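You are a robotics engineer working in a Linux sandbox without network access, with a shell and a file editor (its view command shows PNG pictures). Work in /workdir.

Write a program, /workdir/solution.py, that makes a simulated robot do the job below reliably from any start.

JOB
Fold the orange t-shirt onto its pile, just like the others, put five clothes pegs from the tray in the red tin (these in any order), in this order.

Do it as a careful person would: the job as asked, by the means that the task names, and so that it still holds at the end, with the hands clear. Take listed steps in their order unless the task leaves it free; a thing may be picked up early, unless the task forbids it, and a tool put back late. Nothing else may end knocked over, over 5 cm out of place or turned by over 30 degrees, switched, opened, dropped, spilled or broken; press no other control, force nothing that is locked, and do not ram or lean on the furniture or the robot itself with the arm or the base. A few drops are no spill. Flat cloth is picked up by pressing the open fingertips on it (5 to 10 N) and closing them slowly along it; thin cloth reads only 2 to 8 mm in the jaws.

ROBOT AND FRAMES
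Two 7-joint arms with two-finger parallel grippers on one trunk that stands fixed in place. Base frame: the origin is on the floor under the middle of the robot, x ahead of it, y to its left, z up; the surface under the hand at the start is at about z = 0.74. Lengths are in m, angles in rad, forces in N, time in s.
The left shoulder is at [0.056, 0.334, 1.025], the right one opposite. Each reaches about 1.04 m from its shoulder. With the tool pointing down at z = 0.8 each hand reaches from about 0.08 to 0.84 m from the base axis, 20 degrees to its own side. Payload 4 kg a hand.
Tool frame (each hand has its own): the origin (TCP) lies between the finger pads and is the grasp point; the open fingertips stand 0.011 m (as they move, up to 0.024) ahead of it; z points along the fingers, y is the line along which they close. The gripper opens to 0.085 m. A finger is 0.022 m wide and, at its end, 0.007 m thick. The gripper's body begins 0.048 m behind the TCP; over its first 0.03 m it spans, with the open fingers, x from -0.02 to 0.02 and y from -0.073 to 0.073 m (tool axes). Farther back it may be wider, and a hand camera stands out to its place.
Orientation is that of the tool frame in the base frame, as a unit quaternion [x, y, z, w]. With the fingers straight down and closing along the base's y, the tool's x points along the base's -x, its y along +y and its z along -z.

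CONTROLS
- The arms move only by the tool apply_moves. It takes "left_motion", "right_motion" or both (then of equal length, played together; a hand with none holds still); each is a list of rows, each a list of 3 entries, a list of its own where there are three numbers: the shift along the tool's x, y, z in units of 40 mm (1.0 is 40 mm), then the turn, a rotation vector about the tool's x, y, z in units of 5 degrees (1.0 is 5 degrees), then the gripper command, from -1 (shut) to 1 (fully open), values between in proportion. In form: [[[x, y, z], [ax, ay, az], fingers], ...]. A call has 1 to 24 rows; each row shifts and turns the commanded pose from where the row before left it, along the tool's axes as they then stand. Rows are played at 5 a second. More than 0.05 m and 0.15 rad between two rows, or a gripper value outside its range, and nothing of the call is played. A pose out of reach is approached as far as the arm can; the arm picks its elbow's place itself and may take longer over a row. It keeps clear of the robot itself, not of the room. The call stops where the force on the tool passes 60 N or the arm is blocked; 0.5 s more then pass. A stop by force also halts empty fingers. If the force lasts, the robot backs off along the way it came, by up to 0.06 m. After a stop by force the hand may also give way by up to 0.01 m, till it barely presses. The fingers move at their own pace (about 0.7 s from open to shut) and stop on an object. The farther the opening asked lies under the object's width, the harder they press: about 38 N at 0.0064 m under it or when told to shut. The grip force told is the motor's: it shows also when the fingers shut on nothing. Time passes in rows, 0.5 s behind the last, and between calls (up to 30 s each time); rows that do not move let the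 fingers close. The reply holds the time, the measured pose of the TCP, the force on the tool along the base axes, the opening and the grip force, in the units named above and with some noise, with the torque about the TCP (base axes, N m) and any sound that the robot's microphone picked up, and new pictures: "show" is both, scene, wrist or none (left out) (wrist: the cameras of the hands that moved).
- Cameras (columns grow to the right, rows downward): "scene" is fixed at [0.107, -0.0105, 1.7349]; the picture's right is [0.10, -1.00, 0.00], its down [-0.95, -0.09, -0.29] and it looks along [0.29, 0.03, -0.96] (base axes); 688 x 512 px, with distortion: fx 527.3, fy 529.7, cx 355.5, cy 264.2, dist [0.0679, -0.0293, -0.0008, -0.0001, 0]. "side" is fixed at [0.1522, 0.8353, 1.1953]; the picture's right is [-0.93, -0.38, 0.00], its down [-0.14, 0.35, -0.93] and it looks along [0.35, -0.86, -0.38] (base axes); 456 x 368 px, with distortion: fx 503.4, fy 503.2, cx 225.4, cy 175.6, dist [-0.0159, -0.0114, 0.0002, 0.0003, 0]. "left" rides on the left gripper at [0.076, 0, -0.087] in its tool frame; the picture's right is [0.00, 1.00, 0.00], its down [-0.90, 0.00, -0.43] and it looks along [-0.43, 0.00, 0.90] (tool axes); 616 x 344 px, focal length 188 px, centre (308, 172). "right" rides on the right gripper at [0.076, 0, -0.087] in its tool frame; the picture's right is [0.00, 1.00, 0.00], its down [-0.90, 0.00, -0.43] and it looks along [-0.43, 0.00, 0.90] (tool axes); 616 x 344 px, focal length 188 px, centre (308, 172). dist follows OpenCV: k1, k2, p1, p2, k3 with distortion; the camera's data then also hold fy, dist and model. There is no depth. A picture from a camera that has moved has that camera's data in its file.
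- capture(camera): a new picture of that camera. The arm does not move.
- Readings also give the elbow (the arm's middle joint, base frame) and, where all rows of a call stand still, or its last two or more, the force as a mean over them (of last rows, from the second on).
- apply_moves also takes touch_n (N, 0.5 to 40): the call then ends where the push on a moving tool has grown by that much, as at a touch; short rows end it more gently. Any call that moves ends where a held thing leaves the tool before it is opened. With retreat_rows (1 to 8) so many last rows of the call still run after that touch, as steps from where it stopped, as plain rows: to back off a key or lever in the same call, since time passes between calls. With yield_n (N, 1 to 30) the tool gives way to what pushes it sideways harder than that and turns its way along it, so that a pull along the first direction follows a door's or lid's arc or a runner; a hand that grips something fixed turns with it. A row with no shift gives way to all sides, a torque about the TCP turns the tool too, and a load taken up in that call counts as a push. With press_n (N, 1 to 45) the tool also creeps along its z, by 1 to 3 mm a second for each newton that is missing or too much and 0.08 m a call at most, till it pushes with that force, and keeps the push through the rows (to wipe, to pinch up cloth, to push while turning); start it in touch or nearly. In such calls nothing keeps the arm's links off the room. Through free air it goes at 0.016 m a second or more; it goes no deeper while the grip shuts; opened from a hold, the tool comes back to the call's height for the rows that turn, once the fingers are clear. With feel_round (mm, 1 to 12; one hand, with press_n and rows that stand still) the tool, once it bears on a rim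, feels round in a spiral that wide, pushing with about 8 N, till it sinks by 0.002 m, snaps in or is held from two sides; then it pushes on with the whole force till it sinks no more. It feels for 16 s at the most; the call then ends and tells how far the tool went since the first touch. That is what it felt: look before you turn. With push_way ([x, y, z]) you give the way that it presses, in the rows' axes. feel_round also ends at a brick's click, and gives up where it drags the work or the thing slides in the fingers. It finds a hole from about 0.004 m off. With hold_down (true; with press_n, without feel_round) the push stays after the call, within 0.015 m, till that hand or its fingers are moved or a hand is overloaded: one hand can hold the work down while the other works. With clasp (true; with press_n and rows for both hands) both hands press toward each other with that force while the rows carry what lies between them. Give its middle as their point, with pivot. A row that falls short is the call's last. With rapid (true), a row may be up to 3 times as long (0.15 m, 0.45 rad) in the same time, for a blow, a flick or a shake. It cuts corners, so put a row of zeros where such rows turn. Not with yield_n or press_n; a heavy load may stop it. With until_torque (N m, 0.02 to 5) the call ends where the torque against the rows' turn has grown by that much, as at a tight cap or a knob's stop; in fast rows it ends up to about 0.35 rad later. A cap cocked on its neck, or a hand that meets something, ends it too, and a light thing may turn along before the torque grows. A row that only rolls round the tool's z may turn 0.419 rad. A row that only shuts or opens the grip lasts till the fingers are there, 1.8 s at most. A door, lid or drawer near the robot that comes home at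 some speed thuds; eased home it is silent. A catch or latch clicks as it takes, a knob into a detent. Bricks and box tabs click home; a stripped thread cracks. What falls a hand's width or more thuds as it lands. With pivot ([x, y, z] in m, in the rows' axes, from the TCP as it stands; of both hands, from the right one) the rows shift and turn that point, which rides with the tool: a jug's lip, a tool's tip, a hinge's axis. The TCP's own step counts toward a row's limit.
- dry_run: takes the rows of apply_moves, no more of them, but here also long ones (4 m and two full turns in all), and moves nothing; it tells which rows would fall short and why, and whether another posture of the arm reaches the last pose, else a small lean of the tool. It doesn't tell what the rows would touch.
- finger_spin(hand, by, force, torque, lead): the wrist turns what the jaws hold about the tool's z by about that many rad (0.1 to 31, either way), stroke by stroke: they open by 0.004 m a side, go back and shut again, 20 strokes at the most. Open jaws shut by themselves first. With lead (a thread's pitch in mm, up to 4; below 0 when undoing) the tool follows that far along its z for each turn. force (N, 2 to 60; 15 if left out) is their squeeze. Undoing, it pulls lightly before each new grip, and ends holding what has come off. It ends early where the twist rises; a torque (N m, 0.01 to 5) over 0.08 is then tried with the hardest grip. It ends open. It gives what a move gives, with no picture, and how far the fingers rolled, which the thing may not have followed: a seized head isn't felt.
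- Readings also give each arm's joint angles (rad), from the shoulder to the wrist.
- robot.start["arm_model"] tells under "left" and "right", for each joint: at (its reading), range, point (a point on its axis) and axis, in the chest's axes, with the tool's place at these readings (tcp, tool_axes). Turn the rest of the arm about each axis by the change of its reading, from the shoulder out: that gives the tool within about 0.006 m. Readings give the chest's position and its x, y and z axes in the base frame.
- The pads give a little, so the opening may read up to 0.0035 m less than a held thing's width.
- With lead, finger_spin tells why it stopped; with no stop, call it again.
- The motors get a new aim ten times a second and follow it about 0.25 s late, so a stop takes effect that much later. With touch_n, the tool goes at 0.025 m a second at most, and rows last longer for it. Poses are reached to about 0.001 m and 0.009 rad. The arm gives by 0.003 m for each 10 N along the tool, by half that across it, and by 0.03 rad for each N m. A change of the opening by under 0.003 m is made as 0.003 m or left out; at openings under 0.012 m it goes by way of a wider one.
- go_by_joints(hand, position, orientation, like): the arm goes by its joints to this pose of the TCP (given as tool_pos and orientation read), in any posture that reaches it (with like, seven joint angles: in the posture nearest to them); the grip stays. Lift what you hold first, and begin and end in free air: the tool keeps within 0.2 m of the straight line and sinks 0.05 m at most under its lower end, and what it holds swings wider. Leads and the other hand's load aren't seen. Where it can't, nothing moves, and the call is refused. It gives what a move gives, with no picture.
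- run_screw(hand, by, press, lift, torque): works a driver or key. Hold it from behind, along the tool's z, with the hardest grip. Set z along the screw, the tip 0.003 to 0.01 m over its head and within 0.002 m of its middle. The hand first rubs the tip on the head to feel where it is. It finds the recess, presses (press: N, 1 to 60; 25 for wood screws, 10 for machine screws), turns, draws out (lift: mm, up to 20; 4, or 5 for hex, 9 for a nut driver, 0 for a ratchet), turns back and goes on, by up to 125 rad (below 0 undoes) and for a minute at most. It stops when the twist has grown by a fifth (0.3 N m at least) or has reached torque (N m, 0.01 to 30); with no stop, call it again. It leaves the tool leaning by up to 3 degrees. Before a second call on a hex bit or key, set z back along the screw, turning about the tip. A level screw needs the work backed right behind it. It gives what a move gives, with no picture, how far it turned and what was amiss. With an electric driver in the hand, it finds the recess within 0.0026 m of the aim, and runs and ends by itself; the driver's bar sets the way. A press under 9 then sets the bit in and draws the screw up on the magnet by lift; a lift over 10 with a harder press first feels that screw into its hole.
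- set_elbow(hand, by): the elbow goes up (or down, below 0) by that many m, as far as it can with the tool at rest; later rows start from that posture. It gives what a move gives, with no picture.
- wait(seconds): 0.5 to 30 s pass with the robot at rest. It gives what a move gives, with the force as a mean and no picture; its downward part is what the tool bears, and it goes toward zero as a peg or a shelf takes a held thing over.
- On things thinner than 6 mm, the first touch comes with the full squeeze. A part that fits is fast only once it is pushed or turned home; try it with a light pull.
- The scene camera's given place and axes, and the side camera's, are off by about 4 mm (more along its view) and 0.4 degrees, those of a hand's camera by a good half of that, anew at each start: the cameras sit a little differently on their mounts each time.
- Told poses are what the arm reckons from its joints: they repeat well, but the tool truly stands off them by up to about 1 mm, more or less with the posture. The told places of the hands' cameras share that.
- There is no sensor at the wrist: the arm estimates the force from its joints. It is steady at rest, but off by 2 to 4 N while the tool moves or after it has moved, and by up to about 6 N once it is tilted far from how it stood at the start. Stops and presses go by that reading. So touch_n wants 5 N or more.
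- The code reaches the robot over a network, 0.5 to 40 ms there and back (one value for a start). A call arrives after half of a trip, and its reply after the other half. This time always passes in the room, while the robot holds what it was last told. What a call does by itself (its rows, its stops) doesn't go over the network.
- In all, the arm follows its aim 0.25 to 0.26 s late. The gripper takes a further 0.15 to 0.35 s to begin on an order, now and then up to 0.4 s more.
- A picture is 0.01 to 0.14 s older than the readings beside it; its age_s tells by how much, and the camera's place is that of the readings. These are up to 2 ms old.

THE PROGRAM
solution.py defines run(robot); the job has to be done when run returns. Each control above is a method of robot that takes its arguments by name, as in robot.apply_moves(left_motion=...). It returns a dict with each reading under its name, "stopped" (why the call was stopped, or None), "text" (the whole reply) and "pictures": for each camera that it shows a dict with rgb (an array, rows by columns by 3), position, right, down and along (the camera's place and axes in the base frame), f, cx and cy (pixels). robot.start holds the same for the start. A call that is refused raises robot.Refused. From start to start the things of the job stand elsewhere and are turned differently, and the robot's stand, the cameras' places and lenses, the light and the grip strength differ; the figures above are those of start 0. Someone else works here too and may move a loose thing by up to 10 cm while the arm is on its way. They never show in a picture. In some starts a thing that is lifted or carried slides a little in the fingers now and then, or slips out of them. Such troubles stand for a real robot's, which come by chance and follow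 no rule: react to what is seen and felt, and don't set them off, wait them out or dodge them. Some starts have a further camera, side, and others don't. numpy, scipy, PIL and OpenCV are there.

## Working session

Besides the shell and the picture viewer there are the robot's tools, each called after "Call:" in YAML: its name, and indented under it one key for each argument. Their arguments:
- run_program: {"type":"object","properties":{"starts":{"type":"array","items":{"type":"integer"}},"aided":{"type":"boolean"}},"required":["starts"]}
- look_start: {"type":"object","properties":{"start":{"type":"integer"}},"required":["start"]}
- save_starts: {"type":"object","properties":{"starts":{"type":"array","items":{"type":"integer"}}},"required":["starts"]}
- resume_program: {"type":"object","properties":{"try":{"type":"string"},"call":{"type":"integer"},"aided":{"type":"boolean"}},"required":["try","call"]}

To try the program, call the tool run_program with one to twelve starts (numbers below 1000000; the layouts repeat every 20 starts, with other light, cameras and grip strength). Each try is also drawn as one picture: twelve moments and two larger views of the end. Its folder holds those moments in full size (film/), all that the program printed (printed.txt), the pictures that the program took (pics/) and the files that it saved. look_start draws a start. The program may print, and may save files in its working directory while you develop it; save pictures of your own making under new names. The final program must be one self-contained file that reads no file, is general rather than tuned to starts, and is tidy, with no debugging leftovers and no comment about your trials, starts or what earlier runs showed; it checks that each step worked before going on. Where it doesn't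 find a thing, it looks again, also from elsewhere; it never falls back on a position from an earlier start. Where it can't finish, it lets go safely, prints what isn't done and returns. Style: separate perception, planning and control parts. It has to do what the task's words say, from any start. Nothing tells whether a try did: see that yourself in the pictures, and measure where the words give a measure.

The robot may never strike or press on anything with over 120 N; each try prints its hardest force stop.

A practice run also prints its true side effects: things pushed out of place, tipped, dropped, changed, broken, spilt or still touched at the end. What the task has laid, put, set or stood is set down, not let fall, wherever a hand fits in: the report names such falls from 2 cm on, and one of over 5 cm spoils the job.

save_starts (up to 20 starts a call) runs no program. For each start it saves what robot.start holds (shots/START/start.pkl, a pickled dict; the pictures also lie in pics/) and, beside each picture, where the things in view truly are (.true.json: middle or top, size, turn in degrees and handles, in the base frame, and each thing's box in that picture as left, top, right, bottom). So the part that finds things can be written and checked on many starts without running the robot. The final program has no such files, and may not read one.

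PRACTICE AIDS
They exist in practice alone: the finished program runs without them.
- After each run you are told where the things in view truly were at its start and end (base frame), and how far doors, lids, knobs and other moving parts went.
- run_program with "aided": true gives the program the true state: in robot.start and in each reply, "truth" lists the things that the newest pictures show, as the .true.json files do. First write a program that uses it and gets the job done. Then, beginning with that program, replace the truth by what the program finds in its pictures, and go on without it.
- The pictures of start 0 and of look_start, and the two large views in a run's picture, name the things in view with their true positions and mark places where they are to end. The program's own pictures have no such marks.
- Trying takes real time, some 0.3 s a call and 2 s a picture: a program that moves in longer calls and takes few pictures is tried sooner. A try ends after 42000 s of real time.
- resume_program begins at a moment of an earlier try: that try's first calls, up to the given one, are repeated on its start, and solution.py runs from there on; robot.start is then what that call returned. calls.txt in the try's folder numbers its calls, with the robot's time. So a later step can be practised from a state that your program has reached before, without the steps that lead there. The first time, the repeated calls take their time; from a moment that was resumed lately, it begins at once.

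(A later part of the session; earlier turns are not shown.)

View /workdir/runs/022_start143/film.png

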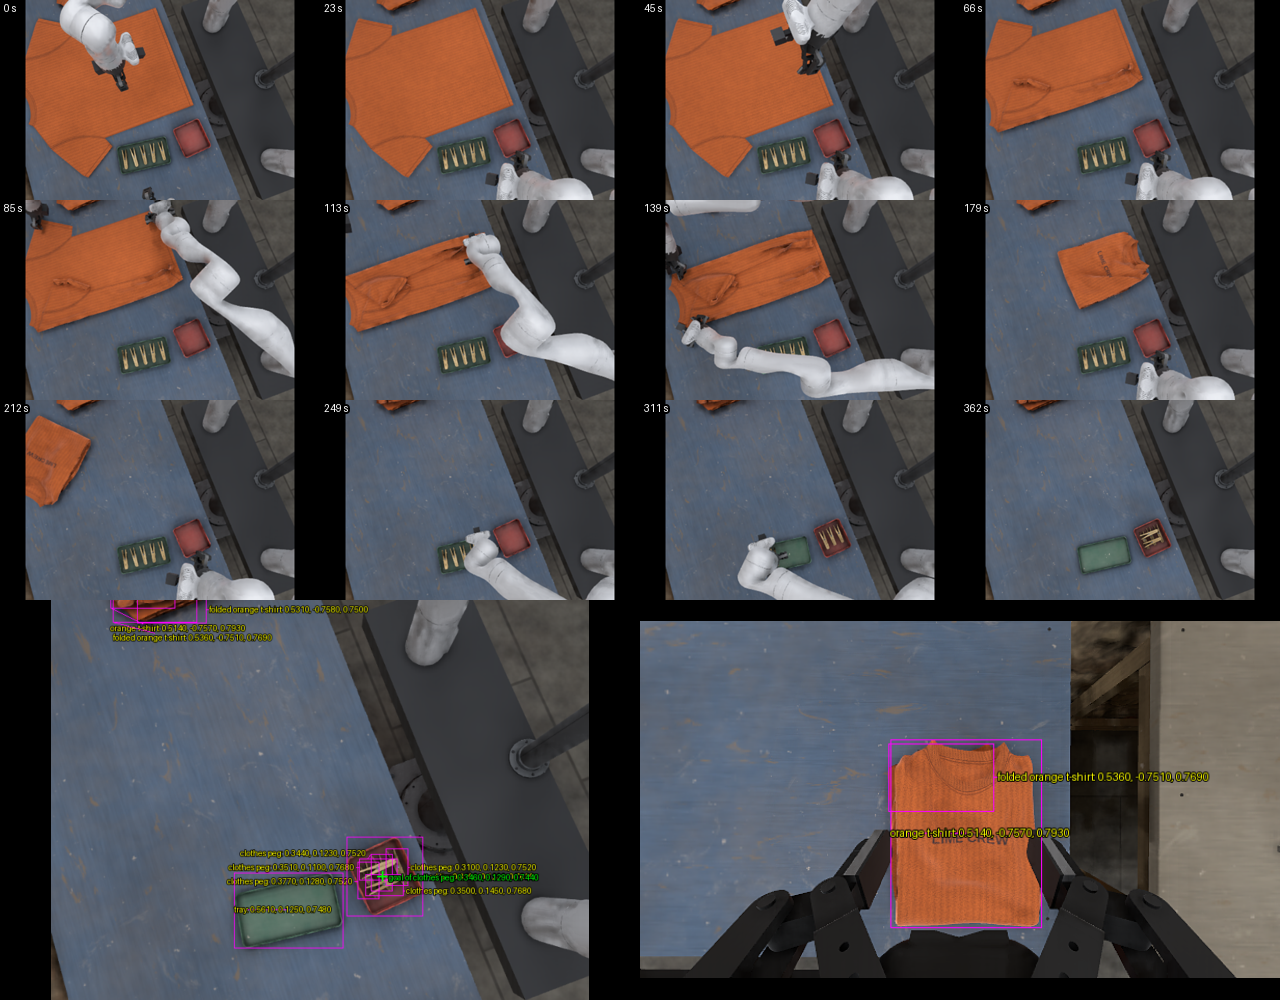

